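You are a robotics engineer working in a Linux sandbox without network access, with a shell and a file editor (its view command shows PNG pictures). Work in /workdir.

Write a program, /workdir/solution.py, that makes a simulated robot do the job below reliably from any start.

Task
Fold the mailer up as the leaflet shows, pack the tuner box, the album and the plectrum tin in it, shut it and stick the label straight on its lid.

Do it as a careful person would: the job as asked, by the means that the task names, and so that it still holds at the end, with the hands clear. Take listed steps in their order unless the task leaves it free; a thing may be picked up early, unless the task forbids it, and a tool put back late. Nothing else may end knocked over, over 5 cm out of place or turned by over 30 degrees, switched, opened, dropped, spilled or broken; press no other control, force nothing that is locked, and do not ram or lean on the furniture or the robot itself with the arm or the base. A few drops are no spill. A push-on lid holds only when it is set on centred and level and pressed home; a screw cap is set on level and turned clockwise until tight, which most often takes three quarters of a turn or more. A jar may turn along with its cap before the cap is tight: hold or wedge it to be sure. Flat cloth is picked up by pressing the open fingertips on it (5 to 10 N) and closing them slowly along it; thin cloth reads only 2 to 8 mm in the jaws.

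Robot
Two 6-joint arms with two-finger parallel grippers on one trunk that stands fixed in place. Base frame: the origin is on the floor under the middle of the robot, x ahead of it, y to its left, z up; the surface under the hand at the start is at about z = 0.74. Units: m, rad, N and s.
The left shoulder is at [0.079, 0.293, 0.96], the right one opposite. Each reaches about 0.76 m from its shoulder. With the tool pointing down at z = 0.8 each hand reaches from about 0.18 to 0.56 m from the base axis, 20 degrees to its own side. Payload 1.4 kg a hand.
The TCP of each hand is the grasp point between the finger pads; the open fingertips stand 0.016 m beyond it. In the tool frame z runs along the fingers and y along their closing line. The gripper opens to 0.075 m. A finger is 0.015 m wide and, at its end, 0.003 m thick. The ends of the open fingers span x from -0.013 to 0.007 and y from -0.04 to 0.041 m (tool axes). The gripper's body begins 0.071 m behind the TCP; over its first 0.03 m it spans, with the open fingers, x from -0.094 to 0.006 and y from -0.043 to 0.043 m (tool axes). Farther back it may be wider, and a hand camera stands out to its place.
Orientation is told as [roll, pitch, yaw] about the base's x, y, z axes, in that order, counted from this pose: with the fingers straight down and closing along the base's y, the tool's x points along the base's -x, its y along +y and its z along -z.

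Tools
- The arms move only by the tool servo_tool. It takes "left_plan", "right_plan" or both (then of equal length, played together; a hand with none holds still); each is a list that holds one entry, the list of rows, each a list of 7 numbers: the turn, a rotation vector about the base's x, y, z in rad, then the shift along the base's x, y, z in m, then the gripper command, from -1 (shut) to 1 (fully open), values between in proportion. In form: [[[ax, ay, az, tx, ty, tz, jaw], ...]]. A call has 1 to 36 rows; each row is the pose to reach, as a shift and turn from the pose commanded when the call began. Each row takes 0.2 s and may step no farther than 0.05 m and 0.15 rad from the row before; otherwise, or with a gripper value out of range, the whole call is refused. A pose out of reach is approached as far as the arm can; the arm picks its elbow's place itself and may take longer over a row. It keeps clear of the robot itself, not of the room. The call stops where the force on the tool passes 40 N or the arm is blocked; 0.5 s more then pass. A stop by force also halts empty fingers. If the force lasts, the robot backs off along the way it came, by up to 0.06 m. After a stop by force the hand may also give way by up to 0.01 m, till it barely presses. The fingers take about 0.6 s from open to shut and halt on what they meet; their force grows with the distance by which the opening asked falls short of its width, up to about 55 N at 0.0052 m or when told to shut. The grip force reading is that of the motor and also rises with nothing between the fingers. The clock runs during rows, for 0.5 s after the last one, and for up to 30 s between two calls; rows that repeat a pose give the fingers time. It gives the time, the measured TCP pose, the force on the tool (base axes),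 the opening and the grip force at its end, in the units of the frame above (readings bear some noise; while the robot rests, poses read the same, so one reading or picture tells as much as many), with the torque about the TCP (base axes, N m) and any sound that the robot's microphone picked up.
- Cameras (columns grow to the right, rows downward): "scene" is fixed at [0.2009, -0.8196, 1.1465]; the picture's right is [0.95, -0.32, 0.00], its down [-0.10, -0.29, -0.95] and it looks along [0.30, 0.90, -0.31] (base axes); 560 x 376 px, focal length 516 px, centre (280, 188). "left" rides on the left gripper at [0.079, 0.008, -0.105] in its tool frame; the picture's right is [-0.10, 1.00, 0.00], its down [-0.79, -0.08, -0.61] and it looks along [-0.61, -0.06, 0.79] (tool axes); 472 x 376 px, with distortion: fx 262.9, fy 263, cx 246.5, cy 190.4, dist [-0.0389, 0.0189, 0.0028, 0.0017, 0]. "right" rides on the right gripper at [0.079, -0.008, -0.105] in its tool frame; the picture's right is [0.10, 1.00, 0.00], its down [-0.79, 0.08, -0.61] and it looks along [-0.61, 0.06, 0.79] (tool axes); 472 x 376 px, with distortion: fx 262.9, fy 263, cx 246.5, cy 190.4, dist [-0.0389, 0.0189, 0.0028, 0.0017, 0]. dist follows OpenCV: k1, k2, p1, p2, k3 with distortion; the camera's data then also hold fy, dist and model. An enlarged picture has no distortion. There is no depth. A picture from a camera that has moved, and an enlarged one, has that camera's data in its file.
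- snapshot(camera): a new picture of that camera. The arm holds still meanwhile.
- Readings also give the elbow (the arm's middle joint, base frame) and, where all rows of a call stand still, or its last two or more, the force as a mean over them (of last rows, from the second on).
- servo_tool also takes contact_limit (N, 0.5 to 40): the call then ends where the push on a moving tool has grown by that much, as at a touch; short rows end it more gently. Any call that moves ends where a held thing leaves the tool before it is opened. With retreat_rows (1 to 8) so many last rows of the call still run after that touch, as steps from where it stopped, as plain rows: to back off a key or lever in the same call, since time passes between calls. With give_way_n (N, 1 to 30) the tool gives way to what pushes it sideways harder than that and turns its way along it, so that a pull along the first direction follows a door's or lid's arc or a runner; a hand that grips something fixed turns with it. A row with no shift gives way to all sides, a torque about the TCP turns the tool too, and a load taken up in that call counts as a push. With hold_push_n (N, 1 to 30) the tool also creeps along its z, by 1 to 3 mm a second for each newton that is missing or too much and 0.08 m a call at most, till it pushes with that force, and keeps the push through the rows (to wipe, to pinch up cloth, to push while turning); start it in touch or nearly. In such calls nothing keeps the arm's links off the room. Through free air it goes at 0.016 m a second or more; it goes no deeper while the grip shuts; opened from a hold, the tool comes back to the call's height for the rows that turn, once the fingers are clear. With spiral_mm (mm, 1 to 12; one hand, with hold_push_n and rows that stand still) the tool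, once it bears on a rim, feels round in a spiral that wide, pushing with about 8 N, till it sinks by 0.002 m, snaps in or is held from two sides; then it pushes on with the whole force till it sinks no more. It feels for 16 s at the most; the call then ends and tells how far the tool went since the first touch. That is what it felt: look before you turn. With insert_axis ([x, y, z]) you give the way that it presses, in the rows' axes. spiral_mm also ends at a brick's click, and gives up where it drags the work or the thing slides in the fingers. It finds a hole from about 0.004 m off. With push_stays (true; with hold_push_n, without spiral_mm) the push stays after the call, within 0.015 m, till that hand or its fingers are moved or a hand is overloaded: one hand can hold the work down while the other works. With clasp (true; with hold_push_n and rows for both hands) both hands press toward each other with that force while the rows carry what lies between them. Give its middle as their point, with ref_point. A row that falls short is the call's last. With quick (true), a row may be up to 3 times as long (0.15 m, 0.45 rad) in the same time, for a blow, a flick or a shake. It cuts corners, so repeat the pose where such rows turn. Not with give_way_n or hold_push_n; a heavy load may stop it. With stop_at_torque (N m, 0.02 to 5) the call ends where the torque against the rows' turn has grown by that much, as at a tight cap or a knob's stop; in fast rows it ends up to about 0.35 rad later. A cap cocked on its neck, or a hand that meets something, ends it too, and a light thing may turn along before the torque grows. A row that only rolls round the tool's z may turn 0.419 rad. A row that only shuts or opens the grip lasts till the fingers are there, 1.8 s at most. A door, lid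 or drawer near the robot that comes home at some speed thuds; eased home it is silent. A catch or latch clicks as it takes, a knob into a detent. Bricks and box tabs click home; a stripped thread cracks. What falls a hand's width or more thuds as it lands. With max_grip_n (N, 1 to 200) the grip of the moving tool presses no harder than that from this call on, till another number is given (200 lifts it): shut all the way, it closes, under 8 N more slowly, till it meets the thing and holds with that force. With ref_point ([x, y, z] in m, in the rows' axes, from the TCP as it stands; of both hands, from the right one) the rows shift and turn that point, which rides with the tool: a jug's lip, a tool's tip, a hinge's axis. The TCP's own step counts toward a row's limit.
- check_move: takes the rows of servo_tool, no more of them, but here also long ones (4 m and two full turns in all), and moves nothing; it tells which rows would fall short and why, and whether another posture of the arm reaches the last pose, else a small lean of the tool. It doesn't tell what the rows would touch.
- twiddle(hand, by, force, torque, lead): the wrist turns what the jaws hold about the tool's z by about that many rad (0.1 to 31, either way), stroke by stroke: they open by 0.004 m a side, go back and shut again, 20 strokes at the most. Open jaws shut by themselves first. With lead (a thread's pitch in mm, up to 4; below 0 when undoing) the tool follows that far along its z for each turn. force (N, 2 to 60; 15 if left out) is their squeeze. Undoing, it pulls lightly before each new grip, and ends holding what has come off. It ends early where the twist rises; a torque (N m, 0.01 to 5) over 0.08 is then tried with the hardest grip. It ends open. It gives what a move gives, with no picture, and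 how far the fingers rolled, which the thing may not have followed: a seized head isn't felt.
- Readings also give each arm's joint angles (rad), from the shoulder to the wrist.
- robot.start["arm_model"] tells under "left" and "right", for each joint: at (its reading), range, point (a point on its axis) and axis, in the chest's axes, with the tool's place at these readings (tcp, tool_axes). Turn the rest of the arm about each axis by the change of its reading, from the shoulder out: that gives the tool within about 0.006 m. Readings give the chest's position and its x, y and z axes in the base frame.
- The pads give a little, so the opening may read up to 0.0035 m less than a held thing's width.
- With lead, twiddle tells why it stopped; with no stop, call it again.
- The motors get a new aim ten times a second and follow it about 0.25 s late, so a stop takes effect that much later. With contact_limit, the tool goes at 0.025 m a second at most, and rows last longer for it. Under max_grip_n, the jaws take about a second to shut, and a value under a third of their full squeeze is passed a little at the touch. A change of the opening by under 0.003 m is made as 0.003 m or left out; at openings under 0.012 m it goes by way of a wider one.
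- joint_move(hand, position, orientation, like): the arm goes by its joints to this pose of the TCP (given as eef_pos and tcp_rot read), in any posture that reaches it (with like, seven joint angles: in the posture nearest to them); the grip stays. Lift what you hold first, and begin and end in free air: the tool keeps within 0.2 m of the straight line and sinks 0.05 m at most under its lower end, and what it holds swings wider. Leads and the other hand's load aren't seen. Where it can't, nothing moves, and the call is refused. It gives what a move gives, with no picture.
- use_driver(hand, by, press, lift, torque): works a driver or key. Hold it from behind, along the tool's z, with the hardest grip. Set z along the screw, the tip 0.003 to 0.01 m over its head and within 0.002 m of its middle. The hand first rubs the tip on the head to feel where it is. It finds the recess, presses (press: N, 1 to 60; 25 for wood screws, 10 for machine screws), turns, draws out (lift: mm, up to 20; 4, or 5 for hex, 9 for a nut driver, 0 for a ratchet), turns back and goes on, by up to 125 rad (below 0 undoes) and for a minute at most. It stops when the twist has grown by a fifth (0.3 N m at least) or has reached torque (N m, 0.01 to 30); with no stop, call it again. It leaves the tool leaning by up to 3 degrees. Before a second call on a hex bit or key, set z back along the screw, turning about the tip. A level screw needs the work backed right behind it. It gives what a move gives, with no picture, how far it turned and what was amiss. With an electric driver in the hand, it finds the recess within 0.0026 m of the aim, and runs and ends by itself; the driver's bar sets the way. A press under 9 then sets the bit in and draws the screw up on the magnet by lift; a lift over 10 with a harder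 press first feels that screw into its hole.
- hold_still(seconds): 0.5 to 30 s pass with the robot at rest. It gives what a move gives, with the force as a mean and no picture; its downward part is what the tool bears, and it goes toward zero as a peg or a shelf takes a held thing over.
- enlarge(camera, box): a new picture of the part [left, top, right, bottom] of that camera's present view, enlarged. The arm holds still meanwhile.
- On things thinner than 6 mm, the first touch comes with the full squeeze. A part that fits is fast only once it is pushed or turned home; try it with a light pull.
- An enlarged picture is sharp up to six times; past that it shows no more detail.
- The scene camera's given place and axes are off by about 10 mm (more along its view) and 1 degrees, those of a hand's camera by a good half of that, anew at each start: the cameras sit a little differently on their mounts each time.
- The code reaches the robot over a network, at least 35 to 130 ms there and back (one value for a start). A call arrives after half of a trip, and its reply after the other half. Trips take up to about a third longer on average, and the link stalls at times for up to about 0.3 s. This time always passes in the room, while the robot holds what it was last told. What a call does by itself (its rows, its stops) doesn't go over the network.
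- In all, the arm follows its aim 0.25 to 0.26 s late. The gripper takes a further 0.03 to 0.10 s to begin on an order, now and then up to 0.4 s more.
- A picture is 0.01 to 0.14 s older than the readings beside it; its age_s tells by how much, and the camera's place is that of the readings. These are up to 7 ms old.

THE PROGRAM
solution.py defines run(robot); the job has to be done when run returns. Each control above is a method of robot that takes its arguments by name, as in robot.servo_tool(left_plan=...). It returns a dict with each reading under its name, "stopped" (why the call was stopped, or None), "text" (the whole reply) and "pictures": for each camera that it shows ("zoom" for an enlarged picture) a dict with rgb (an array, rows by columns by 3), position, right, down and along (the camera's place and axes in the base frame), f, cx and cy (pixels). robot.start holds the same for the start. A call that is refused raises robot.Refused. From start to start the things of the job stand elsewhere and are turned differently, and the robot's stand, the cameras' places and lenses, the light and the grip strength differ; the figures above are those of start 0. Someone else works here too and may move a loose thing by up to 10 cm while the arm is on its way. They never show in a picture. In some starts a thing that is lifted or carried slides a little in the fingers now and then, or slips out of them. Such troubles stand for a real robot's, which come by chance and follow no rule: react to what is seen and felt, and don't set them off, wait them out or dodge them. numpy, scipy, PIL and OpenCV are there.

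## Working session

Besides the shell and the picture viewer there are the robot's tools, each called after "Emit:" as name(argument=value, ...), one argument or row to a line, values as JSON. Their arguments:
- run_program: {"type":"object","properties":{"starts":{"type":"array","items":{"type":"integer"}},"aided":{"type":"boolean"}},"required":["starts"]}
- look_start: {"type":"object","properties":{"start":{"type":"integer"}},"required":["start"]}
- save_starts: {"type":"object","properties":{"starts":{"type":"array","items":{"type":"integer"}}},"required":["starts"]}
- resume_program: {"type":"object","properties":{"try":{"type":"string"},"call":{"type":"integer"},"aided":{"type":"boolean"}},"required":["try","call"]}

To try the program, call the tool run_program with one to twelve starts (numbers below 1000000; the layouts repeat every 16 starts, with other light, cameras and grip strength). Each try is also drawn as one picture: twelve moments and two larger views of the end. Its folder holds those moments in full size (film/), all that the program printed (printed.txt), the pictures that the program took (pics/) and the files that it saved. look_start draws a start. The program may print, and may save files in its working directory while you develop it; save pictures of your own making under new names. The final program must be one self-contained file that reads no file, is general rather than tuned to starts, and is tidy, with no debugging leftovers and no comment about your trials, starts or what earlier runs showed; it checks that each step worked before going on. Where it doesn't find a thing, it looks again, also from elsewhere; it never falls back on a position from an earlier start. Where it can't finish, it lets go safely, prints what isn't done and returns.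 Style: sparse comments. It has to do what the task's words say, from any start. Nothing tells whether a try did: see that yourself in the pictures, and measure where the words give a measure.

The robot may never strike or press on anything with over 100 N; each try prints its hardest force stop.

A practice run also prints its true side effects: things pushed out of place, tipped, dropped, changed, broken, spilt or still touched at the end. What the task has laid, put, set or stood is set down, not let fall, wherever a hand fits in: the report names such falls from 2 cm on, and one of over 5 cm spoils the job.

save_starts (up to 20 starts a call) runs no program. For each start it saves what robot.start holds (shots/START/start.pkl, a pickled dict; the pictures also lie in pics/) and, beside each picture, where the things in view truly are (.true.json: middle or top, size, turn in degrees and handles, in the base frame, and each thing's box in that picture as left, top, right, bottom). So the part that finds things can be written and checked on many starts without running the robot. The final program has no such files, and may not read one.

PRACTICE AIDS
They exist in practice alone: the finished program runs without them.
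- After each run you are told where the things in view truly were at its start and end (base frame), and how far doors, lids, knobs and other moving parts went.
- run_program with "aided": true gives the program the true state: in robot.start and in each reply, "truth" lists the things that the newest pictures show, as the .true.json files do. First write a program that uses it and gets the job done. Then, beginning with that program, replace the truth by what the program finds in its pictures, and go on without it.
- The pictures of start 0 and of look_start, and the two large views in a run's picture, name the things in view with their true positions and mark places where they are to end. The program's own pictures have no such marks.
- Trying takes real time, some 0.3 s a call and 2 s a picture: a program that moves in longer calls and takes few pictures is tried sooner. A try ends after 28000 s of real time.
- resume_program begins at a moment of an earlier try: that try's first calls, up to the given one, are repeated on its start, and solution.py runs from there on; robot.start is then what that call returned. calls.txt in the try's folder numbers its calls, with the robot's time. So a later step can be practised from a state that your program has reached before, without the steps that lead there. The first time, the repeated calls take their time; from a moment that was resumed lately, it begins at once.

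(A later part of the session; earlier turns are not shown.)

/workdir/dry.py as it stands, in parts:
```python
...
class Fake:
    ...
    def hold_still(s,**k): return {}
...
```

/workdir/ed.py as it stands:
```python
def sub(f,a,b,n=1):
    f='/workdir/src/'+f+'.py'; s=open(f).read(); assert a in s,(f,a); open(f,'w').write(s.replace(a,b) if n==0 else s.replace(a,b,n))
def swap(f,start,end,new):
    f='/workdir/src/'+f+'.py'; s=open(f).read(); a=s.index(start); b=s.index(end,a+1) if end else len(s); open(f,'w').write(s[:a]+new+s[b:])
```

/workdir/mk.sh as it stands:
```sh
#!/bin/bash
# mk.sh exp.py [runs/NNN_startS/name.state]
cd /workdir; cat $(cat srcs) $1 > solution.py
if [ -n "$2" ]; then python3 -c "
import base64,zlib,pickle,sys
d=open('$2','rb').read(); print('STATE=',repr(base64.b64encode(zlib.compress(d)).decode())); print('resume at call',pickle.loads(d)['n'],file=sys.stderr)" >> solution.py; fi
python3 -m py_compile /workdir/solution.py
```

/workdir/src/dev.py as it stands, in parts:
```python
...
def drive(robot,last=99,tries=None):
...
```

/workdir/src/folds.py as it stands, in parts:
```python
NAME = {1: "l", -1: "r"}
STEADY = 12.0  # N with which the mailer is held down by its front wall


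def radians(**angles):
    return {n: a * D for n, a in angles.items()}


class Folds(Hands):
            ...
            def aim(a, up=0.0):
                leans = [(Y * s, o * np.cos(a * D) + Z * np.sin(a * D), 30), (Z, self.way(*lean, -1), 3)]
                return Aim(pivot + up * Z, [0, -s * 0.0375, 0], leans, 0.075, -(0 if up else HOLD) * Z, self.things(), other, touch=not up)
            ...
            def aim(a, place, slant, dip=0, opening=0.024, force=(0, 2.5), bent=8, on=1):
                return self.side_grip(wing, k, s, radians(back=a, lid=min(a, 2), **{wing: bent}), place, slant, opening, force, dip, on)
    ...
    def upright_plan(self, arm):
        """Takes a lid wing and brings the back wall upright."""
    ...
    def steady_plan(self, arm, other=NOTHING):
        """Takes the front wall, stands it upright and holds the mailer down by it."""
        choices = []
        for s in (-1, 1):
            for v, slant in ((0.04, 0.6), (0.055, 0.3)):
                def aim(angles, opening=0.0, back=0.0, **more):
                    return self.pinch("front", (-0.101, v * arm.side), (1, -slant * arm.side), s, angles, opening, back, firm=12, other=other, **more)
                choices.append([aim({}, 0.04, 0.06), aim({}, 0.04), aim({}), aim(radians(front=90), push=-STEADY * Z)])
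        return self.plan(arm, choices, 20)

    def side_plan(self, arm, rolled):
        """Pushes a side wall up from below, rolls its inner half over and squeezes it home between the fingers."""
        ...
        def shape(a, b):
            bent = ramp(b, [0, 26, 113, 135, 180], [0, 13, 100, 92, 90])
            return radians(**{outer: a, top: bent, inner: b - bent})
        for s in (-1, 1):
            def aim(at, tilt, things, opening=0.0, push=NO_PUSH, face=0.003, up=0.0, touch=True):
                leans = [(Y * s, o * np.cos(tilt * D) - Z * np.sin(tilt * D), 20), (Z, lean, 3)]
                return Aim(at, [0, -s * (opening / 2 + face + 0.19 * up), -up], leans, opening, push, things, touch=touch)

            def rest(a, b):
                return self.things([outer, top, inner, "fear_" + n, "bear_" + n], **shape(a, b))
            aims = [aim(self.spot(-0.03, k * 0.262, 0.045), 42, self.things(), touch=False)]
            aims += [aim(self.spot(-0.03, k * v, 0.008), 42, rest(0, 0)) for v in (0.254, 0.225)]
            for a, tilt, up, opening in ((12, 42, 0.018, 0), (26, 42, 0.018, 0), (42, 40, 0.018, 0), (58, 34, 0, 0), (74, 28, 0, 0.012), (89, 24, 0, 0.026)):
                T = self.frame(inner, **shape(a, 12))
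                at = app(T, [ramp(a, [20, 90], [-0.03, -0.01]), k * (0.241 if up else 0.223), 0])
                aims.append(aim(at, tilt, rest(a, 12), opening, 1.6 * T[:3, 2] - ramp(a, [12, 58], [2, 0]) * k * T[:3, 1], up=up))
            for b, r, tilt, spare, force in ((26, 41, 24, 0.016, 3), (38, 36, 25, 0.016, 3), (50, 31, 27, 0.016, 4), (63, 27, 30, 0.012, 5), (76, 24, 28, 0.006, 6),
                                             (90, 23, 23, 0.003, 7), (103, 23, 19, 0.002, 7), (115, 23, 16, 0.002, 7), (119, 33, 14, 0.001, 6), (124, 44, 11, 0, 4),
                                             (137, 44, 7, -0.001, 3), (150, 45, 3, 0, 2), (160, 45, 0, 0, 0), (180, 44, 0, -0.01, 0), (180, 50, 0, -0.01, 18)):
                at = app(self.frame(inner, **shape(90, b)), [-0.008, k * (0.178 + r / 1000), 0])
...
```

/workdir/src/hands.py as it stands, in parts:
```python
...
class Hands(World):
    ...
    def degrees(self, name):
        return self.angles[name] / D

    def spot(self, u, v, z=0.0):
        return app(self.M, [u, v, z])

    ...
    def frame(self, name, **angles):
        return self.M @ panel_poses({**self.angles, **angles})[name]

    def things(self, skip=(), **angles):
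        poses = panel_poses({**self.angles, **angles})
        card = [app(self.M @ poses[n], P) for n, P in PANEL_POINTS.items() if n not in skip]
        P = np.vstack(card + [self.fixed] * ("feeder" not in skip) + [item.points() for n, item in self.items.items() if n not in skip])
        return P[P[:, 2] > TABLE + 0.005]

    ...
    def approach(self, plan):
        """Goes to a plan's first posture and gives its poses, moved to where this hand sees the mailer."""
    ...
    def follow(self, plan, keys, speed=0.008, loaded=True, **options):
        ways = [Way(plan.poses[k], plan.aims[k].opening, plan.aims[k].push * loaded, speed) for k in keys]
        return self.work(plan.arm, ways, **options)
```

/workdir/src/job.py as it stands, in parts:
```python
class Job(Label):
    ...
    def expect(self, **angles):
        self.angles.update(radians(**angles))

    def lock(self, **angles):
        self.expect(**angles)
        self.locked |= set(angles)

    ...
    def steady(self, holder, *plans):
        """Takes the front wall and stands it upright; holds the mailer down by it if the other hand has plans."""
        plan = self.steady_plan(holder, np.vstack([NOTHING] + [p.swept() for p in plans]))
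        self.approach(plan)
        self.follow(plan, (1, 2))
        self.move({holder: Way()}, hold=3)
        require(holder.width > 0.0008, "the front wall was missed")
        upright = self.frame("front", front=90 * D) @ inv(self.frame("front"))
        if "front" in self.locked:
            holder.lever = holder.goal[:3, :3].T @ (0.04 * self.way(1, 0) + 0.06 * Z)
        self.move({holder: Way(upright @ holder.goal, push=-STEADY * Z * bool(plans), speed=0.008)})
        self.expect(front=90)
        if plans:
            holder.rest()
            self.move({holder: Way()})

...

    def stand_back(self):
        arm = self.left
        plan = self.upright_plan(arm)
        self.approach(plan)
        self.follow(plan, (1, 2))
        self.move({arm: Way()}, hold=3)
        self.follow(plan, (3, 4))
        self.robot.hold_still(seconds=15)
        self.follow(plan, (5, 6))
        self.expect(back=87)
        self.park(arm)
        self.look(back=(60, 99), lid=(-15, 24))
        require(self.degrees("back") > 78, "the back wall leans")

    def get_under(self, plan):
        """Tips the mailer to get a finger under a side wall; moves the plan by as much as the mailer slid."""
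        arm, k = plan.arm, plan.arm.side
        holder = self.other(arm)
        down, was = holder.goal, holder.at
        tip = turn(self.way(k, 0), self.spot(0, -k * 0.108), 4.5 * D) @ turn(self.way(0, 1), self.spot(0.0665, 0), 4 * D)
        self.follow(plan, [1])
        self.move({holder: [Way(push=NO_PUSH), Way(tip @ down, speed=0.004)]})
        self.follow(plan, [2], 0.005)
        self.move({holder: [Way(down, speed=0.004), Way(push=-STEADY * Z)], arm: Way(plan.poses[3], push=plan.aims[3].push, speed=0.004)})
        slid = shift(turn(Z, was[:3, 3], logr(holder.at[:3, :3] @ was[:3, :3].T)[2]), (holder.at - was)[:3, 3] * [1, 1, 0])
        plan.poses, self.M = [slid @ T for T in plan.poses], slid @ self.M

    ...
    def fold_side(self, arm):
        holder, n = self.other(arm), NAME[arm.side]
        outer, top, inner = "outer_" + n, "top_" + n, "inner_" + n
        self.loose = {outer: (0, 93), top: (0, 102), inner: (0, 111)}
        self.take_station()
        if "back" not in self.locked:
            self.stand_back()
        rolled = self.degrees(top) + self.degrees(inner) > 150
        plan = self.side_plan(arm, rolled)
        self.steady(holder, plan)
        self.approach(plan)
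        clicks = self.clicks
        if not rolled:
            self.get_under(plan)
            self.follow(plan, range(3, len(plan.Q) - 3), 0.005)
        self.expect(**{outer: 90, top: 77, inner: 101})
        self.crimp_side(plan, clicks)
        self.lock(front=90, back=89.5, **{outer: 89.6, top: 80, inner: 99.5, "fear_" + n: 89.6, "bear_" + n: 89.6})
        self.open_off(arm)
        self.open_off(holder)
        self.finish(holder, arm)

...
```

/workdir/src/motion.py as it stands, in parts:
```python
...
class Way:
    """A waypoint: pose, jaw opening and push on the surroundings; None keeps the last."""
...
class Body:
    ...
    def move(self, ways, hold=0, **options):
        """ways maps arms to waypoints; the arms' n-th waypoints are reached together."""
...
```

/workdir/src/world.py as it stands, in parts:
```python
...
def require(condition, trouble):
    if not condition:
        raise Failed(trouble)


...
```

```bash
cd /workdir; sed -n 1,75p src/vision.py; python3 /tmp/sides.py 077 | cut -c1-220
```

```text
THICK = 0.003
MID = THICK / 2
TABLE = 0.74


def mirrored(half):
    return half + [(u, -v) for u, v in half[::-1]]


def blank_panels():
    """name: (parent, hinge point, hinge axis, outline) of the flat blank, in mm; u runs to the lid, v left."""
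    P = {
        "floor": (None, (0, 0), (1, 0), mirrored([(-66.5, 108), (66.5, 108)])),
        "front": ("floor", (-66.5, 0), (0, 1), mirrored([(-119, 3), (-123, 9), (-129, 10.5), (-129, 105), (-66.5, 105)])),
        "back": ("floor", (66.5, 0), (0, -1), mirrored([(66.5, 105), (129.5, 105)])),
        "lid": ("back", (129.5, 0), (0, -1), mirrored([(129.5, 97), (259, 97)])),
        "tuck": ("lid", (259, 0), (0, -1), mirrored([(259, 92), (301, 91.5), (308.5, 89.5), (314, 84), (316, 77)])),
    }
    ear = [(68.5, 105), (68.5, 160), (71, 165), (76, 167), (107, 167), (125.5, 144), (127.5, 105)]
    wing = [(132.5, 97), (137, 112), (149, 127), (165, 140), (185, 150), (233, 150), (251, 97)]
    for s, n in ((1, "l"), (-1, "r")):
        def side(points, k=1):
            return [(k * u, s * v) for u, v in points]
        P["outer_" + n] = ("floor", (0, 108 * s), (s, 0), side([(-66.5, 108), (-66.5, 171.2), (66.5, 171.2), (66.5, 108)]))
        P["top_" + n] = ("outer_" + n, (0, 171.2 * s), (s, 0), side([(-63, 171.2), (-63, 178), (63, 178), (63, 171.2)]))
        P["inner_" + n] = ("top_" + n, (0, 178 * s), (s, 0), side([(-62, 178), (-60.5, 240), (60.5, 240), (62, 178)]))
        P["fear_" + n] = ("front", (-98, 105 * s), (s, 0), side(ear, -1))
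        P["bear_" + n] = ("back", (98, 105 * s), (s, 0), side(ear))
        P["wing_" + n] = ("lid", (193, 97 * s), (s, 0), side(wing))
    return {n: (p, np.array([*h, MID * 1000]) / 1000, unit([*a, 0]), np.array(o) / 1000) for n, (p, h, a, o) in P.items()}


PANELS = blank_panels()
SLOTS = [np.array([(a * 19.3, b * 99.5), (a * 47.7, b * 99.5), (a * 47.7, b * 104), (a * 19.3, b * 104)]) / 1000
         for a in (-1, 1) for b in (-1, 1)]


def panel_poses(angles):
    out = {}
    for n, (parent, point, axis, _) in PANELS.items():
        out[n] = np.eye(4) if parent is None else out[parent] @ turn(axis, point, angles.get(n, 0.0))
    return out


def inside(poly, pts):
    a, b = poly[:, None], np.roll(poly, -1, 0)[:, None]
    x, y = pts[None, :, 0], pts[None, :, 1]
    cross = (a[..., 1] > y) != (b[..., 1] > y)
    at = a[..., 0] + (y - a[..., 1]) * (b[..., 0] - a[..., 0]) / (b[..., 1] - a[..., 1] + 1e-12)
    return (cross & (x < at)).sum(0) % 2 == 1


def rim_points(step=0.005):
    """Points round each panel: panel, place, direction along the rim, direction away from the card, cut or crease."""
    rows = []
    for n, poly, sense in [(n, p[3], 1) for n, p in PANELS.items()] + [("floor", s, -1) for s in SLOTS]:
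        for a, b in zip(poly, np.roll(poly, -1, 0)):
            t = unit(b - a)
            out = np.array([t[1], -t[0]])
            out = out * sense * (-1 if inside(poly, ((a + b) / 2 + 1e-4 * out)[None])[0] else 1)
            k = max(1, round(np.linalg.norm(b - a) / step))
            pts = a + (b - a) * ((np.arange(k) + 0.5) / k)[:, None]
            joined = np.any([inside(p[3], pts + 0.0006 * out) for p in PANELS.values()], 0) & (sense > 0)
            rows += [(NAMES.index(n), [*p, MID], [*t, 0], [*out, 0], not j) for p, j in zip(pts, joined)]
    return [np.array(c) for c in zip(*rows)]


def half_planes(outline):
    hull = cv2.convexHull(outline.astype(np.float32))[:, 0]
    t = np.roll(hull, -1, 0) - hull
    n = np.c_[t[:, 1], -t[:, 0]] / np.linalg.norm(t, axis=1)[:, None]
    return np.resize(np.c_[n, -np.sum(n * hull, 1)], (10, 3))

078_start11 l 374 roll end top/inner 98.1 53.7 | sq off [-3.2 -4.9  0.8] Fz 3.6 w 0.0084 top 69.4 ->  79.6 back 84.9 86.6 front 89.8 89.6 ears 81.7 None
078_start11 r 425 roll end top/inner 98.2 57.3 | sq off [-4.5 -0.9 -1.2] Fz 4.9 w 0.0086 top 69.1 ->  79.7 back None None front 90.1 90.0 ears 86.6 None
078_start12 l 389 roll end top/inner 99.1 51.3 | sq off [-2.7 -8.7  0.7] Fz 11.0 w 0.018 top 82.9 ->  79.6 back 85.9 None front 89.1 89.0 ears 79.8 None
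078_start12 r 448 roll end top/inner 98.2 58.3 | sq off [-5.6 -0.1 -2.3] Fz 1.0 w 0.0252 top 80.3 ->  71.9 back None None front 90.3 90.0 ears 84.5 None
078_start3 l 337 roll end top/inner 98.1 53.7 | sq off [ -6.8 -10.8   1.8] Fz 8.5 w 0.0173 top 79.7 ->  79.7 back 83.3 87.3 front 90.6 90.4 ears 82.6 None
078_start3 r 385 roll end top/inner None None | sq off [-4.4 -2.9 -2.9] Fz -0.3 w 0.0022 top None ->  None back None None front 90.7 90.4 ears 83.6 None
078_start3 r 442 roll end top/inner 98.2 50.2 | sq off [ -0.9 -13.1   4.1] Fz 4.4 w 0.0169 top 82.1 ->  77.6 back 88.4 None front 91.2 91.1 ears None None
078_start5 l 375 roll end top/inner 98.3 54.2 | sq off [-4.9 -0.9  0.5] Fz 5.4 w 0.0085 top 70.4 ->  80.4 back 83.6 86.4 front 90.9 91.1 ears 84.8 None
078_start5 r 424 roll end top/inner 98.1 53.7 | sq off [-2.2 -6.9  3.2] Fz 11.0 w 0.0178 top 79.4 ->  77.9 back None None front 91.1 91.0 ears 84.1 None
083_start17 l 372 roll end top/inner 98.0 55.1 | sq off [-6.3 -5.1  1.5] Fz 4.7 w 0.0085 top 68.8 ->  80.0 back 81.9 86.0 front 89.7 89.6 ears 79.8 None
083_start17 r 422 roll end top/inner None None | sq off [ 0.5 -5.  -0.2] Fz 3.6 w 0.0022 top None ->  None back None None front 90.6 90.7 ears 85.5 None
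083_start17 r 522 roll end top/inner None None | sq off [-0.2 -4.   0.6] Fz 7.2 w 0.0022 top None ->  None back 89.1 None front 90.7 90.7 ears 75.9 90.5
083_start17 r 579 roll end top/inner None None | sq off [ 1.9 -2.6  1.5] Fz 6.8 w 0.0022 top None ->  None back 89.4 None front 90.4 90.4 ears 80.5 90.6
083_start20 l 515 roll end top/inner 79.8 73.8 | sq off [-6.1 -6.3 -1.6] Fz 9.6 w 0.0085 top 72.5 ->  74.5 back 80.9 83.5 front 89.6 89.5 ears 81.0 None
083_start20 r 673 roll end top/inner None None | sq off [  2.6 -10.7   1.5] Fz 1.4 w 0.002 top None ->  None back 90.4 90.3 front 90.2 90.2 ears 78.2 88.6
083_start20 r 736 roll end top/inner None None | sq off [ 0.4 -8.4  1.1] Fz 5.4 w 0.002 top None ->  None back 89.5 89.5 front 90.4 90.4 ears 78.1 86.8
083_start20 r 815 roll end top/inner None None | sq off [ 2.1 -9.2  1. ] Fz 0.8 w 0.002 top None ->  None back 89.6 89.6 front 90.4 90.4 ears 85.2 85.0
083_start20 r 871 roll end top/inner None None | sq off [ 0.5 -8.5  1.6] Fz 3.2 w 0.002 top None ->  None back 89.4 None front 90.5 90.5 ears 86.3 None
083_start22 l 387 roll end top/inner 98.1 55.1 | sq off [ -3.3 -18.1   1.3] Fz 4.5 w 0.0201 top 89.4 ->  72.5 back 83.0 86.1 front 89.7 89.7 ears 83.7 None
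083_start22 r 529 roll end top/inner None None | sq off [-0.8 -2.8 -1.8] Fz 1.3 w 0.002 top None ->  None back 90.8 90.8 front 90.2 90.2 ears 80.2 90.6
083_start22 r 631 roll end top/inner None None | sq off [-0.5 -4.2 -1.4] Fz 3.6 w 0.002 top None ->  None back 90.7 90.7 front 90.3 90.4 ears 75.1 79.3
083_start22 r 688 roll end top/inner None None | sq off [-0.8 -4.7 -1.3] Fz 2.1 w 0.002 top None ->  None back 91.0 91.0 front 90.2 90.2 ears 75.2 78.8
083_start23 l 386 roll end top/inner 98.4 57.5 | sq off [-1.3 -7.9  2.2] Fz 8.6 w 0.0085 top 69.5 ->  80.2 back 83.6 86.4 front 90.6 90.6 ears 85.5 None
083_start23 r 419 roll end top/inner None None | sq off [ 0.  -3.9  0.7] Fz 3.9 w 0.0023 top None ->  None back None None front 90.5 90.5 ears 81.5 None
083_start23 r 475 roll end top/inner 0.9 None | sq off [ 0.2  3.7 -0.7] Fz 1.5 w 0.0025 top 0.9 ->  0.9 back None None front 90.1 90.1 ears 79.6 None
083_start24 l 367 roll end top/inner 98.1 57.0 | sq off [ -2.3 -10.3   1.3] Fz 2.5 w 0.0084 top 70.0 ->  80.1 back 83.1 86.1 front 90.2 90.1 ears 83.5 None
083_start24 r 441 roll end top/inner None None | sq off [ 0.6 -5.7  0.3] Fz 2.6 w 0.002 top None ->  None back None None front 90.9 90.8 ears 79.5 None
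083_start24 r 514 roll end top/inner None None | sq off [-0.5  2.1 -1.4] Fz 0.3 w 0.0 top 1.0 ->  1.0 back None 90.7 front 90.3 90.4 ears 80.7 None
083_start24 r 571 roll end top/inner 4.3 -1.6 | sq off [ 1.6 -6.7 -0.6] Fz -0.4 w 0.002 top 4.3 ->  4.3 back None None front 90.1 90.1 ears 70.1 None
083_start25 l 375 roll end top/inner 66.5 9.5 | sq off [-17.   34.9   9.1] Fz 22.7 w 0.0157 top 81.3 ->  100.6 back 83.3 None front 91.1 90.5 ears 82.3 None
083_start25 l 507 roll end top/inner 61.5 3.9 | sq off [-0.6 -4.5 -0.8] Fz 12.3 w 0.0022 top 61.5 ->  61.5 back 83.3 None front 90.3 90.3 ears 82.2 None
083_start25 l 578 roll end top/inner 61.5 4.0 | sq off [-3.6 -1.1 -2. ] Fz 9.3 w 0.0022 top 61.5 ->  61.5 back None 84.0 front 90.3 90.4 ears 82.3 88.2
083_start26 l 283 roll end top/inner 96.2 60.7 | sq off [-6.7 -7.7 -3.4] Fz 8.6 w 0.0087 top 73.0 ->  79.5 back 81.8 85.6 front 91.0 90.6 ears 81.4 None
083_start26 r 333 roll end top/inner None None | sq off [ 2.2 -3.7 -2.3] Fz 3.4 w 0.002 top None ->  None back None None front 90.6 90.3 ears 87.2 None
083_start26 r 390 roll end top/inner None None | sq off [ 0.8 -2.8 -3.4] Fz 0.1 w 0.0022 top None ->  None back None None front 90.0 90.0 ears 73.7 None
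083_start26 r 464 roll end top/inner None None | sq off [ 0.3  1.9 -4.6] Fz 0.5 w 0.0 top None ->  None back None None front 90.3 90.1 ears 75.9 None
083_start26 r 538 roll end top/inner None None | sq off [ 1.7 -6.4 -2.2] Fz 1.3 w 0.0022 top None ->  None back None None front 90.2 90.0 ears 67.4 None
083_start29 l 493 roll end top/inner 98.3 54.7 | sq off [-5.9 -6.4 -1.2] Fz 10.1 w 0.0084 top 68.7 ->  80.2 back 82.2 86.0 front 89.8 89.4 ears 80.7 None
083_start29 r 525 roll end top/inner None None | sq off [ -1.1 -11.5  -1. ] Fz -0.2 w 0.0021 top None ->  None back None None front 90.6 90.3 ears 80.8 None
083_start29 r 582 roll end top/inner None None | sq off [-0.9 -5.2 -0.5] Fz 1.3 w 0.0021 top None ->  None back None None front 90.2 90.2 ears 75.6 None
083_start29 r 637 roll end top/inner 8.6 -1.6 | sq off [ 0.7 -6.9  1.2] Fz 0.6 w 0.0021 top 8.6 ->  8.6 back None None front 90.8 90.5 ears 76.4 None
083_start29 r 711 roll end top/inner 11.0 None | sq off [-1.6 -5.7 -1. ] Fz 6.5 w 0.0021 top 11.0 ->  11.0 back None None front 90.5 90.5 ears 86.1 None
084_start33 l 362 roll end top/inner 98.8 53.7 | sq off [-4.3 -0.5  1.3] Fz 7.0 w 0.0084 top 72.7 ->  79.7 back 84.5 86.6 front 89.7 89.5 ears 79.5 None
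084_start33 r 411 roll end top/inner 98.2 54.8 | sq off [-1.6 -5.3  0.6] Fz 6.3 w 0.0084 top 71.6 ->  79.6 back None None front 90.2 89.9 ears 82.7 None
084_start36 l 597 roll end top/inner 98.1 54.2 | sq off [-3.8 -4.3 -0.3] Fz 8.3 w 0.0084 top 70.9 ->  80.3 back 86.2 87.9 front 90.6 90.5 ears 80.8 None
084_start36 r 631 roll end top/inner 98.2 55.2 | sq off [-1.5 -5.5  3.3] Fz 6.4 w 0.0084 top 74.8 ->  77.8 back None None front 91.0 89.9 ears 82.8 None
084_start38 l 391 roll end top/inner 98.4 59.1 | sq off [ -2.  -10.1   1.3] Fz 9.7 w 0.0086 top 73.9 ->  80.2 back 85.0 None front 89.2 88.9 ears 84.2 None
084_start38 r 426 roll end top/inner 98.2 54.8 | sq off [-4.7 -4.1 -2.6] Fz 3.3 w 0.0086 top 70.8 ->  79.6 back 88.0 None front 90.5 90.0 ears 78.2 None
084_start38 r 426 roll end top/inner 98.2 54.8 | sq off [-4.3 -4.2 -2.6] Fz 4.1 w 0.0086 top 70.9 ->  79.6 back None None front 90.0 90.0 ears 89.5 89.5
084_start39 l 384 roll end top/inner 74.8 81.4 | sq off [-4.2 -5.8 -0.8] Fz 8.2 w 0.0084 top 68.3 ->  69.1 back 86.2 86.2 front 91.6 91.3 ears 86.0 None
084_start39 l 455 roll end top/inner 66.5 112.4 | sq off [-1.8  2.2 -3.8] Fz 3.0 w 0.0 top 67.2 ->  43.2 back 86.2 None front 90.4 90.6 ears 87.6 None
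084_start39 l 502 roll end top/inner 65.3 115.6 | sq off [-2.5 -5.3 -3.4] Fz 9.7 w 0.0019 top 63.4 ->  43.5 back 85.5 None front 90.5 90.4 ears 86.0 None
084_start41 l 402 roll end top/inner 98.5 53.2 | sq off [ -3.4 -12.1   1.7] Fz 11.0 w 0.018 top 80.1 ->  77.7 back 85.2 88.3 front 90.8 90.4 ears 82.1 None
084_start41 r 451 roll end top/inner 98.0 55.4 | sq off [-4.3  1.3  0.1] Fz 7.5 w 0.0085 top 69.1 ->  78.2 back 88.1 88.2 front 90.4 90.3 ears 81.7 90.0
084_start42 l 380 roll end top/inner 82.5 70.9 | sq off [-4.1 -0.9  0.1] Fz 10.1 w 0.0084 top 67.4 ->  69.8 back 86.0 86.2 front 91.2 91.2 ears 81.3 None
084_start42 l 474 roll end top/inner 83.9 79.2 | sq off [ 0.8 -2.9  1.8] Fz 10.4 w 0.0022 top 65.8 ->  62.3 back 86.2 86.1 front 90.0 90.3 ears 85.6 None
084_start42 l 520 roll end top/inner 61.6 45.5 | sq off [-2.3 -3.8  0.2] Fz 9.3 w 0.0022 top 61.1 ->  59.9 back 85.8 85.7 front 90.4 90.7 ears 80.9 None
084_start46 l 461 roll end top/inner 98.2 56.7 | sq off [-5.3 -1.9  0. ] Fz 12.6 w 0.0086 top 69.2 ->  80.0 back 84.9 86.7 front 90.7 91.0 ears 89.0 None
084_start46 r 494 roll end top/inner 98.3 54.3 | sq off [-1.1 -2.8  1.8] Fz 3.5 w 0.0086 top 76.1 ->  79.7 back None None front 89.9 89.2 ears 84.5 None
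084_start47 l 395 roll end top/inner 97.5 57.2 | sq off [-4.1 -4.6  0.5] Fz 8.6 w 0.0085 top 71.6 ->  79.6 back 84.8 85.9 front 91.2 91.2 ears 83.1 None
084_start47 r 429 roll end top/inner 98.1 56.5 | sq off [-1.3 -2.1  2.9] Fz 7.8 w 0.0085 top 70.1 ->  79.4 back None None front 91.2 90.9 ears 83.5 None
```

```bash
cd /workdir; cat tr.sh; ./tr.sh 083_start20 470 516 l back,front,outer_l,top_l,inner_l,bear_l | cut -c1-200; sed -n 1,30p runs/083_start20/calls.txt | cut -c1-150 | head -5; sed -n 476,517p runs/083_start20/calls.txt | cut -c1-60 | tr '\n' '|'
```

```text
#!/bin/bash
# tr.sh run from to hand keys : compact trace
python3 - "$@" <<'E'
import sys,re,glob
r,a,b,h=sys.argv[1:5]; keys=sys.argv[5].split(',') if len(sys.argv)>5 else []
f=glob.glob('/workdir/runs/%s/trace.txt'%r)[0]
for l in open(f):
    n,s=l.split()[:2]
    if int(a)<=int(n)<=int(b) and s in h:
        d=eval(l[l.index('{'):].replace('np.float64','')); t=re.sub(r'(cmd|q) \[[^]]*\] ?','',l[:l.index('{')]); t=re.sub(r'\s+',' ',t).replace('[ ','[').replace('. ',' ').replace('.]',']')
        print(t,' '.join('%s=%s'%(k,d[k]) for k in keys if k in d))
E
470 l goal [-2.1 52.7 12.1] at [-3.4 55 8.8] push [0 0 0] F [-2.8 1.3 1.6] w 0.0  back=68.6 front=85.0 bear_l=87.8
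471 l goal [-2.1 52.7 12.1] at [-2.4 53.8 9.7] push [0 0 0] F [1.2 0.2 -1.8] w 0.0  back=68.6 front=85.0 bear_l=87.8
472 l goal [-2.1 52.7 12.1] at [-1.6 52.6 11.6] push [0 0 0] F [0.9 1 -1.9] w 0.0  back=68.6 front=85.0 bear_l=87.8
473 l goal [-2.1 52.7 -0.9] at [-6 53 0.7] push [0 0 0] F [0.1 1.7 4.5] w 0.0  back=68.6 front=85.0 bear_l=87.8
474 l goal [-6 53 0.7] at [-3.6 51.9 2.5] push [0 0 -16] F [1.7 0.8 18.1] w 0.0  back=68.6 front=85.0 bear_l=87.8
475 l goal [-6 53 0.7] at [-4.2 51.2 2.5] push [-0.8 -0.4 -16 ] F [1.3 0.4 16.8] w 0.0  back=62.3 front=85.0 bear_l=87.8
477 l goal [-6 53 0.7] at [-3.6 51.5 2.6] push [0 0 -16] F [-1.1 1.3 16.5] w 0.0  back=61.6 front=85.0 bear_l=87.8
479 l goal [-6 53 0.7] at [-6.2 53.2 0.8] push [0 0 0] F [-1.5 0.5 5.9] w 0.0  back=61.6 front=85.0 bear_l=87.8
480 l goal [-5.1 61.4 50.7] at [-7.2 61 48.5] push [0 0 0] F [2 -1.7 0.4] w 0.0  back=61.6 front=85.0 bear_l=87.8
481 l goal [-94.4 210.3 380.5] at [-97.3 210.5 384.5] push [0 0 0] F [0.8 -1 -1.1] w 0.0  back=61.6 front=85.0
487 l goal [143.8 175.8 139.8] at [143 175.3 138 ] push [0 0 0] F [-2.6 -2.4 1.4] w 0.0449  back=61.6 front=85.0 bear_l=87.8
489 l goal [129.7 125.7 111.9] at [137.2 124.2 115 ] push [0 0 0] F [-0.5 -1.8 -0.7] w 0.002  back=61.5 front=84.9 bear_l=87.8
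490 l goal [129.7 125.7 111.9] at [137.3 124.2 115.2] push [0 0 0] F [-0.9 -0.8 -0.3] w 0.002  back=61.5 front=84.9 bear_l=87.8
491 l goal [57.4 125.8 128.2] at [54.5 126 130 ] push [0.3 0 -5 ] F [0.5 2.8 3.5] w 0.002  back=88.4 front=84.8 bear_l=87.8
493 l goal [71.2 177.7 158.4] at [70.3 176.8 155.3] push [0 0 0] F [0.6 -0.5 -0.5] w 0.0598  back=84.5 front=84.8 bear_l=87.7
495 l goal [-85.8 202.6 380.5] at [-89.6 204.5 383.7] push [0 0 0] F [-0.2 0.4 1.8] w 0.0598  back=84.2 bear_l=87.7
506 l goal [-28.8 266.8 43 ] at [-36.2 263.9 39.8] push [0 0 0] F [-0.5 0.4 0.6] w 0.0  back=82.1 front=87.3
507 l goal [-28.8 266.8 43 ] at [-27.3 266.6 41.6] push [0 0 0] F [0.6 -0.3 -2 ] w 0.0  back=82.1 front=87.3
508 l goal [-28.8 266.8 43 ] at [-31.3 264.4 43.8] push [0 0 0] F [0.9 1.1 -0.5] w 0.0  back=82.1 front=87.4
510 l goal [-30.3 256.9 4.5] at [-30.2 258 1.2] push [0 0 0] F [-1.1 -0.9 0.6] w 0.0  back=82.0 front=87.5
512 l goal [-30.3 227.9 4.5] at [-36.3 225.7 -0.5] push [0 0 0] F [1 0.5 -1.8] w 0.0  back=81.6 front=88.7
513 l goal [-25.9 228.5 22 ] at [-32 221 21.9] push [0.1 -2.5 0.6] F [1.2 2.4 -1.1] w 0.0  back=80.9 front=89.6 outer_l=12.2 top_l=6.7 inner_l=6.0
515 l goal [-8.3 94.1 23.9] at [-17 87.6 19.1] push [0 0 -2] F [-2.1 -0.4 2.6] w 0.0326  back=83.5 front=89.5 outer_l=88.5 top_l=79.8 inner_l=73.8 bear_l=89.3
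516 l goal [-8.3 97.6 21.2] at [-16.4 92 17.9] push [0 0 0] F [-2.4 -0.4 1.7] w 0.0258  back=83.7 front=89.5 outer_l=88.7 top_l=79.8 inner_l=82.4 bear_l=89.4
1 2.3 s servo_tool
2 4.6 s servo_tool
3 4.7 s snapshot
4 7.3 s servo_tool
5 9.5 s servo_tool
476 913.9 s hold_still|477 917.0 s servo_tool|478 918.0 s servo_tool|479 919.9 s servo_tool|480 921.1 s servo_tool|481 927.3 s servo_tool|482 933.5 s servo_tool|483 933.6 s enlarge|484 933.8 s enlarge|485 933.9 s enlarge|486 944.8 s servo_tool|487 948.8 s servo_tool|488 949.0 s snapshot|489 951.8 s servo_tool|490 953.3 s servo_tool|491 955.9 s servo_tool|492 971.5 s hold_still|493 974.4 s servo_tool|494 982.6 s servo_tool|495 986.6 s servo_tool|496 986.7 s enlarge|497 986.9 s enlarge|498 987.0 s enlarge|499 998.7 s servo_tool|500 999.6 s servo_tool|501 1000.4 s servo_tool|502 1000.5 s snapshot|503 1003.0 s servo_tool|504 1004.4 s servo_tool|505 1005.3 s servo_tool|506 1011.2 s servo_tool|507 1012.0 s servo_tool|508 1013.0 s servo_tool|509 1013.1 s snapshot|510 1014.8 s servo_tool|511 1016.2 s servo_tool|512 1018.1 s servo_tool|513 1020.5 s servo_tool|514 1028.5 s servo_tool|515 1033.7 s servo_tool|516 1035.1 s servo_tool|517 1036.1 s servo_tool|
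```

```bash
cd /workdir; cp -r src src_084b; cat ed.py; python3 - <<'E'
from ed import *
sub('folds','''STEADY = 12.0  # N with which the mailer is held down by its front wall
''','''STEADY = 12.0  # N with which the mailer is held down by its front wall
FRONT = 88  # degrees; leaning in, the front wall would be in the way of the inner side walls
''')
sub('folds','aim(radians(front=90), push=-STEADY * Z)','aim(radians(front=FRONT), push=-STEADY * Z)')
sub('job','self.frame("front", front=90 * D) @ inv','self.frame("front", front=FRONT * D) @ inv')
sub('job','''        self.expect(front=90)
        if plans:''','''        self.expect(front=FRONT)
        if plans:''')
sub('folds','''            return radians(**{outer: a, top: bent, inner: b - bent})''','''            return radians(back=88, **{outer: a, top: bent, inner: b - bent})''')
sub('folds','''42, self.things(), touch=False)]
            aims += [aim(self.spot(-0.03, k * v''','''42, self.things(back=88 * D), touch=False)]
            aims += [aim(self.spot(-0.03, k * v''')
swap('job','    def stand_back(self):','    def get_under(','''    def stand_back(self, plan):
        arm = plan.arm
        self.approach(plan)
        self.follow(plan, (1, 2))
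        self.move({arm: Way()}, hold=3)
        require(arm.width > 0.0008, "the lid's wing was missed")
        self.follow(plan, (3, 4))
        self.robot.hold_still(seconds=15)
        self.follow(plan, (5, 6))
        self.expect(back=87)

''')
sub('job','''        if "back" not in self.locked:
            self.stand_back()
        rolled = self.degrees(top) + self.degrees(inner) > 150
        plan = self.side_plan(arm, rolled)
        self.steady(holder, plan)
''','''        rolled = self.degrees(top) + self.degrees(inner) > 150
        plan = self.side_plan(arm, rolled)
        if "back" in self.locked:
            self.steady(holder, plan)
        else:
            self.loose.update(back=(51, 99), lid=(-15, 24))
            upright = self.upright_plan(arm)
            self.steady(holder, plan, upright)
            self.stand_back(upright)
''')
sub('job','self.lock(front=90, back=89.5','self.lock(front=89, back=89.5')
E
cat src/dev.py | sed -n 1,195p
```

```text
def sub(f,a,b,n=1):
    f='/workdir/src/'+f+'.py'; s=open(f).read(); assert a in s,(f,a); open(f,'w').write(s.replace(a,b) if n==0 else s.replace(a,b,n))
def swap(f,start,end,new):
    f='/workdir/src/'+f+'.py'; s=open(f).read(); a=s.index(start); b=s.index(end,a+1) if end else len(s); open(f,'w').write(s[:a]+new+s[b:])


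import pickle, base64, zlib, copy
np.set_printoptions(suppress=True,linewidth=200)
_f=[]
def log(*a):
    if not _f: _f.append(open('log.txt','w'))
    _f[0].write(' '.join(map(str,a))+'\n'); _f[0].flush()
SHORT={'front wall':'front','back wall':'back','lid':'lid','tuck flap':'tuck'}
for _s in ('left','right'):
    for _a,_b in (('outer wall','outer'),('wall top','top'),('inner wall','inner'),('front ear','fear'),('back ear','bear'),('lid wing','wing'),('wing','wing')):
        SHORT[_s+' '+_a]=_b+'_'+_s[0]
def tangles(truth):
    d={SHORT.get(t['name'][7:],t['name'][7:]):t['now'] for t in truth or [] if 'now' in t}; n={t['name']:t for t in truth or []}
    if 'back' not in d and 'lid' in d and 'mailer' in n:
        p=app(inv(truthM(truth)),n['mailer lid']['centre']); d['back']=round(np.arctan2(p[2]-MID,p[0]-0.0665)/D-d['lid']*0.507,1)
    return d
def truthM(t):
    t={x['name']:x for x in t}; m=t['mailer']
    return pose(rv(Z*(m['yaw']+90)*D),[*m['centre'][:2],0.74])
class Tap:
    def __init__(s,robot,n=0): s.r=robot; s.n=n; s.start=robot.start; s.Refused=robot.Refused; s.truth=robot.start.get('truth'); s.b=None; s.keep=True; s.time=0
    def __getattr__(s,k):
        f=getattr(s.r,k)
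        def g(**kw):
            r=f(**kw); s.n+=1
            s.truth=r.get('truth',s.truth); s.time=r.get('time_s',s.time)
            if r.get('stopped'): log('  !! call',s.n,'stopped:',str(r['stopped'])[:150])
            for l in r['text'].split('\n'):
                if any(w in l.lower() for w in('sound','heard','click','thud','out of reach','leant')) and k!='check_move': log('  !! call',s.n,l[:200])
            if r.get('pictures') and s.keep and k in('snapshot','enlarge'):
                pickle.dump(dict(n=s.n,kw=kw,pic=next(iter(r['pictures'].values())),truth=r.get('truth'),state=state_of(s.b) if s.b else None),open('shot%04d.pkl'%s.n,'wb'))
            return r
        return g
def plain(o):
    if isinstance(o,View): return ('View',{k:(v.name if k=='arm' and v else v) for k,v in o.__dict__.items() if k not in('rgb','im','yellow','blocked')})
    if isinstance(o,dict) and any(isinstance(v,View) for v in o.values()): return ('Views',{k:plain(v)[1] for k,v in o.items()})
    if isinstance(o,dict) and any(isinstance(v,Block) for v in o.values()): return ('Blocks',{k:v.__dict__ for k,v in o.items()})
    return o
def state_of(b):
    d={k:plain(v) for k,v in b.__dict__.items() if k not in('robot','arms','left','right','reply','sights','carrier')}
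    d['reply']={k:v for k,v in b.reply.items() if k not in('pictures','truth')}
    d['arms']={h:dict(a.__dict__,chain=a.chain.__dict__) for h,a in b.arms.items()}
    d['n']=getattr(b.robot,'n',0)
    return copy.deepcopy(d)
def restore(d,robot=None,cls=None):
    cls=cls or globals().get('Job',World)
    b=cls.__new__(cls); b.clicks=0; b.loose={}; b.locked=set(); b.carrier=None; b.peeled=False; b.__dict__.update(d); b.arms={}
    for h,x in d['arms'].items():
        a=Arm.__new__(Arm); a.lever=np.zeros(3); a.__dict__.update(x); a.chain=Chain.__new__(Chain); a.chain.__dict__.update(x['chain']); b.arms[h]=a
    b.left,b.right=b.arms['left'],b.arms['right']
    for k,v in d.items():
        if isinstance(v,tuple) and v and isinstance(v[0],str) and v[0]=='View':
            w=View.__new__(View); w.__dict__.update(v[1]); w.arm=b.arms.get(w.arm); setattr(b,k,w)
        if isinstance(v,tuple) and v and isinstance(v[0],str) and v[0]=='Views':
            o={}
            for n,x in v[1].items():
                w=o[n]=View.__new__(View); w.__dict__.update(x); w.arm=b.arms.get(w.arm)
            setattr(b,k,o)
        if isinstance(v,tuple) and v and isinstance(v[0],str) and v[0]=='Blocks': setattr(b,k,{n:Block(**x) for n,x in v[1].items()})
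    for n in PANELS: b.angles.setdefault(n,0.0)
    if robot is not None: b.robot=Tap(robot,d['n']); b.robot.b=b
    return b
def begin(robot):
    if 'STATE' in globals(): return restore(pickle.loads(zlib.decompress(base64.b64decode(STATE))),robot)
    t=Tap(robot); t.b=globals().get('Job',World)(t); return t.b
def save(b,name):
    pickle.dump(state_of(b),open(name+'.state','wb')); log('== saved',name,'call',b.robot.n,'t',b.robot.time)
def tshow(b,tag=''):
    t=b.robot.truth or []
    log('   ',b.robot.n,tag,changed(b),*[(x['centre'],x['yaw'],x['tilt']) for x in t if x['name']=='mailer'])
_last={}
def changed(b):
    t=tangles(b.robot.truth); d={k:v for k,v in t.items() if abs(v-_last.get(k,0))>0.9}; _last.update(d); return d
def mshow(b,a,tag=''):
    M=b.M; f=lambda T:(app(inv(M),T[:3,3])*1000).round(1)
    log(b.robot.n,tag,a.name[0],'goal',f(a.goal),'at',f(a.at),'rot',(M[:3,:3].T@logr(a.at[:3,:3]@a.goal[:3,:3].T)/D).round(1),'F',(M[:3,:3].T@a.force).round(1),'w',a.width,changed(b))
def zoom(b,P,w=0.2,tag=''):
    v=b.zoom('scene',[app(b.M,P)],w/3); tshow(b,tag); return v

def gauge(b,truth=None):
    """ties truth to the robot's frame"""
    b.G=b.M@inv(truthM(truth or b.robot.truth)); cheat(b,b.robot.start.get('truth') or []); cheat(b)
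def cheat(b,truth=None):
    truth=b.robot.truth if truth is None else truth
    for t in truth:
        T=b.G@pose(rv(Z*t.get('yaw',0)*D),[*t.get('centre',[0,0])[:2],TABLE])
        if t['name']=='mailer': b.M=b.G@truthM(truth)
        if t['name'] in('tuner box','album','plectrum tin'): b.items[t['name']]=Block(T,t['size'])
        if t['name']=='label' and not len(b.fixed):
            if (T[0,1]<0): T=T@pose(rv(Z*np.pi),[0,0,0])
            b.fixed=np.vstack([Block(T@pose(np.eye(3),[0,0.026,0]),[0.12,0.118,0.075]).points(),Block(T@pose(np.eye(3),[0,0,0.073]),[0.076,0.114,0.002]).points()]); b.label=T
    b.angles.update({k:v*D for k,v in tangles(truth).items()})
def peek(b,P=(0.02,0,0.07),w=0.75,tag=''):
    zoom(b,P,w,tag); cheat(b)

_send=Body.send; _t=[]
def boxpos(b):
    for t in b.robot.truth or []:
        if t['name']=='mailer' and hasattr(b,'G'):
            E=inv(b.M)@b.G@truthM(b.robot.truth); return {'box':[round(float(x),1) for x in (*E[:2,3]*1000,yaw_of(E)/D,t.get('tilt',0))]}
    return {}
def _traced(b,rows,**o):
    r=_send(b,rows,**o)
    if not _t: _t.append(open('trace.txt','w'))
    if b.M is not None:
        f=lambda T:(app(inv(b.M),T[:3,3])*1000).round(1); g=lambda v:(b.M[:3,:3].T@v).round(1)
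        for h in rows:
            a=b.arms[h]; print(b.robot.n,h[0],'goal',f(a.goal),'at',f(a.at),'cmd',f(a.cmd),'push',g(a.push),'F',g(a.force),'w',a.width,'q',(a.q/D).round(1),{k:v for k,v in tangles(b.robot.truth).items() if abs(v)>0.7}|boxpos(b),file=_t[0],flush=True)
    return r
Body.send=_traced

def steps(b,p,keys,tag,**o):
    for k in keys:
        ok=b.follow(p,k if isinstance(k,(list,range)) else [k],**o); mshow(b,p.arm,(tag,k))
        if not ok: raise Failed(tag)

_look=World.look; _seen={}
_pic=World.picture
def _picture(b,*a):
    v=_pic(b,*a); t=b.robot.truth if hasattr(b.robot,'n') else None
    if t: _seen.update(tangles(t)); _seen.update({'M':truthM(t)} if any(x['name']=='mailer' for x in t) else {})
    return v
World.picture=_picture
def _logged_look(b,*a,**k):
    _seen.clear(); M0=b.M; f=_look(b,*a,**k); e=''
    if 'M' in _seen and hasattr(b,'G'):
        T=b.G@_seen['M']; e=((f.M-T)[:2,3]*1000).round(1),round(logr(f.M[:3,:3]@T[:3,:3].T)[2]/D,1)
    log('  look',b.robot.n,len(f.views),'share %.2f'%f.share,'moved',(app(inv(M0),f.M[:3,3])[:2]*1000).round(),round(logr(f.M[:3,:3]@M0[:3,:3].T)[2]/D,1),'err',*e,
        ' '.join('%s %d/%s(%.1f)'%(n,round(a/D),_seen.get(n),f.support[n]) for n,a in f.angles.items() if n in k or abs(a/D-_seen.get(n,a/D))>4))
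    return f
World.look=_logged_look

def tcheck(b):
    """own estimates against the truth, in mm and degrees"""
    T={t['name']:t for t in (b.robot.start.get('truth') or [])}; T.update({t['name']:t for t in b.robot.truth or []}); o=[]
    for n,P in [(n,i.T) for n,i in b.items.items()]+[('label',b.label)]:
        if n in T and P is not None:
            t=b.G@pose(rv(Z*(T[n]['yaw']+90*(n=='label'))*D),T[n]['centre']); o.append('%s %s %.0f'%(n[:5],((P-t)[:2,3]*1000).round(),((yaw_of(P)-yaw_of(t))/D+90)%180-90))
    log('  check',*o)
def where(M): return '(%.3f %.3f %.0f)'%(M[0,3],M[1,3],yaw_of(M)/D)

# ---- whole-job logging
VERB=False
def DEV(*a):
    log('    ',*[round(x,2) if isinstance(x,float) else x for x in a])
_plan=Hands.plan
def _logged_plan(b,arm,choices,smooth):
    import sys
    p=_plan(b,arm,choices,smooth); who=sys._getframe(1).f_code.co_name
    if max(p.costs)>12 or VERB: log('    plan',who,arm.name[0],p.choice,np.round(p.costs).astype(int))
    return p
Hands.plan=_logged_plan
_route=route
def route(arm,*a):
    Q,least=_route(arm,*a)
    if least<0.006: log('    route',arm.name[0],round(least,3))
    return Q,least
_sight=Hands.sight; _refine=Fit.refine; _fits=[]
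def _logged_refine(f,*a,**k):
    _refine(f,*a,**k); _fits[:]=[f]
Fit.refine=_logged_refine
def _logged_sight(b,arm):
    M0=b.M; near=app(inv(M0),arm.at[:3,3])*[1,1,0]; S=_sight(b,arm); d=(app(S,near)-app(M0,near))*1000
    if _fits[0].share<0.55 or np.abs(d).max()>6 or VERB: log('    sight',b.robot.n,arm.name[0],round(_fits[0].share,2),d.round(1))
    return S
Hands.sight=_logged_sight
_init=Failed.__init__
def _failed(e,*a): log('  FAILED:',*a); Exception.__init__(e,*a)
Failed.__init__=_failed
_held=Label.see_held_label
def _logged_held(b,arm,root,sag):
    r=_held(b,arm,root,sag); E=inv(ROOT)@r[0]; log('    held label',(E[:3,3]*1000).round(1),(logr(E[:3,:3])/D).round(1),round(r[1],2),round(r[2],2)); return r
Label.see_held_label=_logged_held
def truth_line(b):
    t={x['name']:x for x in b.robot.truth or []}; o=[]
    if 'mailer' in t:
        T=truthM(b.robot.truth); o.append(where(T))
        for n in (*ITEMS,'label'):
            if n in t:
                p=app(inv(T),t[n]['centre'])*1000
                if np.abs(p[:2]).max()<130: o.append('%s %s %.0f/%s'%(n[:5],p.round().astype(int),(t[n]['yaw']-yaw_of(T)/D+90)%180-90,t[n].get('tilt')))
    return ' '.join(o)
def drive(robot,last=99,tries=None):
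    b=begin(robot); b.__dict__.setdefault('k',0); steps=b.steps()
    while b.k<min(len(steps),last+1):
        what,step,*args=steps[b.k]
        if tries==1:
            try: b.loose={}; trouble=step(*args)
            except Failed as e: trouble=e
        else: trouble=b.attempt(step,*args)
        if b.k==0 and robot.start.get('truth'): b.G=b.M@inv(truthM(robot.start['truth']))
        if trouble: log('STOPPED at',b.k,what,trouble); print('STOPPED at',b.k,what,trouble); b.picture('scene'); return b
        b.k+=1; pickle.dump(state_of(b),open('s%02d.state'%b.k,'wb')); log('== %d %s | call %d t %.0f |'%(b.k,what,b.robot.n,b.robot.time),truth_line(b))
    print('DONE',b.k); return b
```

```bash
cd /workdir; cat src/world.py | sed -n 60,172p
```

```text
        half = np.ptp(px, axis=0) / 2 + margin / Q[shown, 2].mean() * full.f[0]
        half = min(max(np.max(half / full.size), 0.085), 0.5) * full.size
        mid = np.clip((px.max(0) + px.min(0)) / 2, half, full.size - half)
        return self.picture(camera, None if half[0] > 0.45 * full.size[0] else [int(v) for v in (*(mid - half), *(mid + half))])

    def views(self, points, margin=0.03):
        return [v for v in (self.zoom(c, points, margin) for c in self.lenses) if v]

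    def look(self, step=0.008, **ranges):
        """Brings the mailer's place and angles up to date; ranges are those of the hinges that may have moved."""
        reach = [self.corners(**{n: r[k] * D for n, r in ranges.items()}) for k in (0, 1)]
        fit = Fit(self.views(np.vstack(reach + [self.corners()])), self.M, self.angles, self.locked).run(ranges, step)
        if fit.share < 0.5:
            wide = Fit([self.picture(c) for c in self.lenses], self.M, self.angles, self.locked)
            wide.search_round()
            fit = max(fit, wide.run(ranges), key=lambda f: f.share)
        self.M, self.angles = fit.M, fit.angles
        return fit

    def corners(self, **angles):
        return np.vstack([app(T, P) for T, P in zip(frames(self.M, {**self.angles, **angles}), OUTLINES)])

    def calibrate(self, sights):
        """Joint zero errors of both arms and the blank's place, from hand pictures of the flat blank."""
        M0 = self.M

        def unpack(x):
            return nudge(M0, [x[0], x[1], x[2], 0, 0, x[3]]), {self.left: x[4:10], self.right: x[10:16]}

        weights = []
        for view, C, cov in sights:
            tip = app(inv(C) @ inv(view.on_hand), [0, 0, -0.1])
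            G = np.block([[np.eye(3), np.cross(np.eye(3), tip)], [np.zeros((3, 3)), np.eye(3)]])
            noise = G @ np.diag([0.0008] * 3 + [0.003] * 3) ** 2 @ G.T
            weights.append(np.linalg.cholesky(np.linalg.inv(cov + noise)).T)
        scale = np.r_[0.05, 0.05, 0.001, 0.2, [0.025] * 12, [0.004] * 6]

        def mount(arm, x):
            turned = x[16:19] if arm is self.left else x[19:22]
            m = arm.mount + np.r_[0, 0, 0, turned]
            m[:3] -= np.cross(turned, [0, 0, 0.13])
            return m

        def res(x):
            M, zero = unpack(x)
            e = []
            for (view, C, _), W in zip(sights, weights):
                T = view.arm.chain.fk(view.q + zero[view.arm]) @ nudge(view.on_hand, mount(view.arm, x))
                E = inv(C) @ inv(T) @ M
                e.append(W @ np.r_[E[:3, 3], logr(E[:3, :3])])
            return np.r_[np.concatenate(e), x / scale]
        r = least_squares(res, np.zeros(22), loss="soft_l1", x_scale=scale)
        self.M, zero = unpack(r.x)
        return zero, {a: mount(a, r.x) for a in zero}

    def survey(self):
        """Finds the blank and calibrates the arms and cameras on it."""
        L, R = self.left, self.right
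        self.move({a: Way(self.home(a), 0.075) for a in (L, R)})
        sights, views = [], {L: [], R: []}
        for a in (R, L):
            self.move({a: Way(tool([-0.25, -0.25 * a.side, -1], [-1, 0.35 * a.side, 0], [0.35, 0.04 * a.side, 0.93]))})
            views[a].append(self.picture(a.name))
            view = views[a][0]
            a.mount = fit_mount(views[a])
            self.place_view(view)
            C, cov, share = fit_view(view, inv(view.T) @ find_blank(view), {})
            if share > 0.4:
                sights.append((view, C, cov))
            self.move({a: Way(self.home(a))})
        require(sights, "the blank was not found")
        M = sights[0][0].T @ sights[0][1]
        self.M = pose(rv(Z * np.arctan2(M[1, 0], M[0, 0])), [*M[:2, 3], TABLE])
        for a in (R, L):
            s = a.side
            for z, x, p in (([0.1, -0.2, -1], [-1, 0.1, 0], [0.03, 0.10, 0.10]), ([0.3, -0.3, -1], [-0.1, 1, 0], [0.0, -0.03, 0.10]),
                            ([0.5, -0.6, -1], [0.4, 1, 0], [0.1, 0.02, 0.13]), ([0, -0.7, -1], [-1, 0.2, 0], [0.06, 0.03, 0.10]),
                            ([-0.1, 0.1, -1], [-0.5, -1, 0], [0.0, 0.16, 0.11])):
                flip = [1, s, 1]
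                place = app(self.M, np.multiply(p, flip))
                place[:2] = max(place[0], 0.33), s * max(s * place[1], -0.05)
                T = tool(np.multiply(z, flip), np.multiply(x, flip), place)
                if a.chain.ik(T, margin=0.08)[1] > 1e-3:
                    continue
                self.move({a: Way(T)})
                view = self.picture(a.name)
                views[a].append(view)
                C, cov, share = fit_view(view, inv(view.T) @ self.M, {})
                if share < 0.5:
                    C, cov, share = fit_view(view, inv(view.T) @ find_blank(view), {})
                if share > 0.45:
                    sights.append((view, C, cov))
            self.move({a: Way(self.home(a))})
            a.mount = fit_mount(views[a])
        zero, mount = self.calibrate(sights)
        for a in (L, R):
            a.zero, a.mount = zero[a], mount[a]
            a.read(self.reply)
            a.rest()
        self.calibrate_scene()

    def calibrate_scene(self):
        view = self.zoom("scene", self.corners(), 0.04)
        best = (0, None)
        for C0 in (inv(view.T) @ self.M, inv(view.T) @ find_blank(view)):
            C, _, share = fit_view(view, C0, {}, sigma=(0.03, 0.03))
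            best = max(best, (share, C), key=lambda b: b[0])
        if best[0] > 0.3:
            E = inv(view.nominal) @ self.M @ inv(best[1])
            self.scene_fix = np.r_[E[:3, 3], logr(E[:3, :3])]

    def home(self, a):
        return tool([0, 0, -1], [-1, 0.3 * a.side, 0], [0.33, 0.27 * a.side, 0.95])
```

```bash
cd /workdir; cat > exp/s9.py <<'E'
def run(robot):
    drive(robot,last=9,tries=1)
E
./mk.sh exp/s9.py runs/084_start39/s08.state
```

```text
resume at call 352
```

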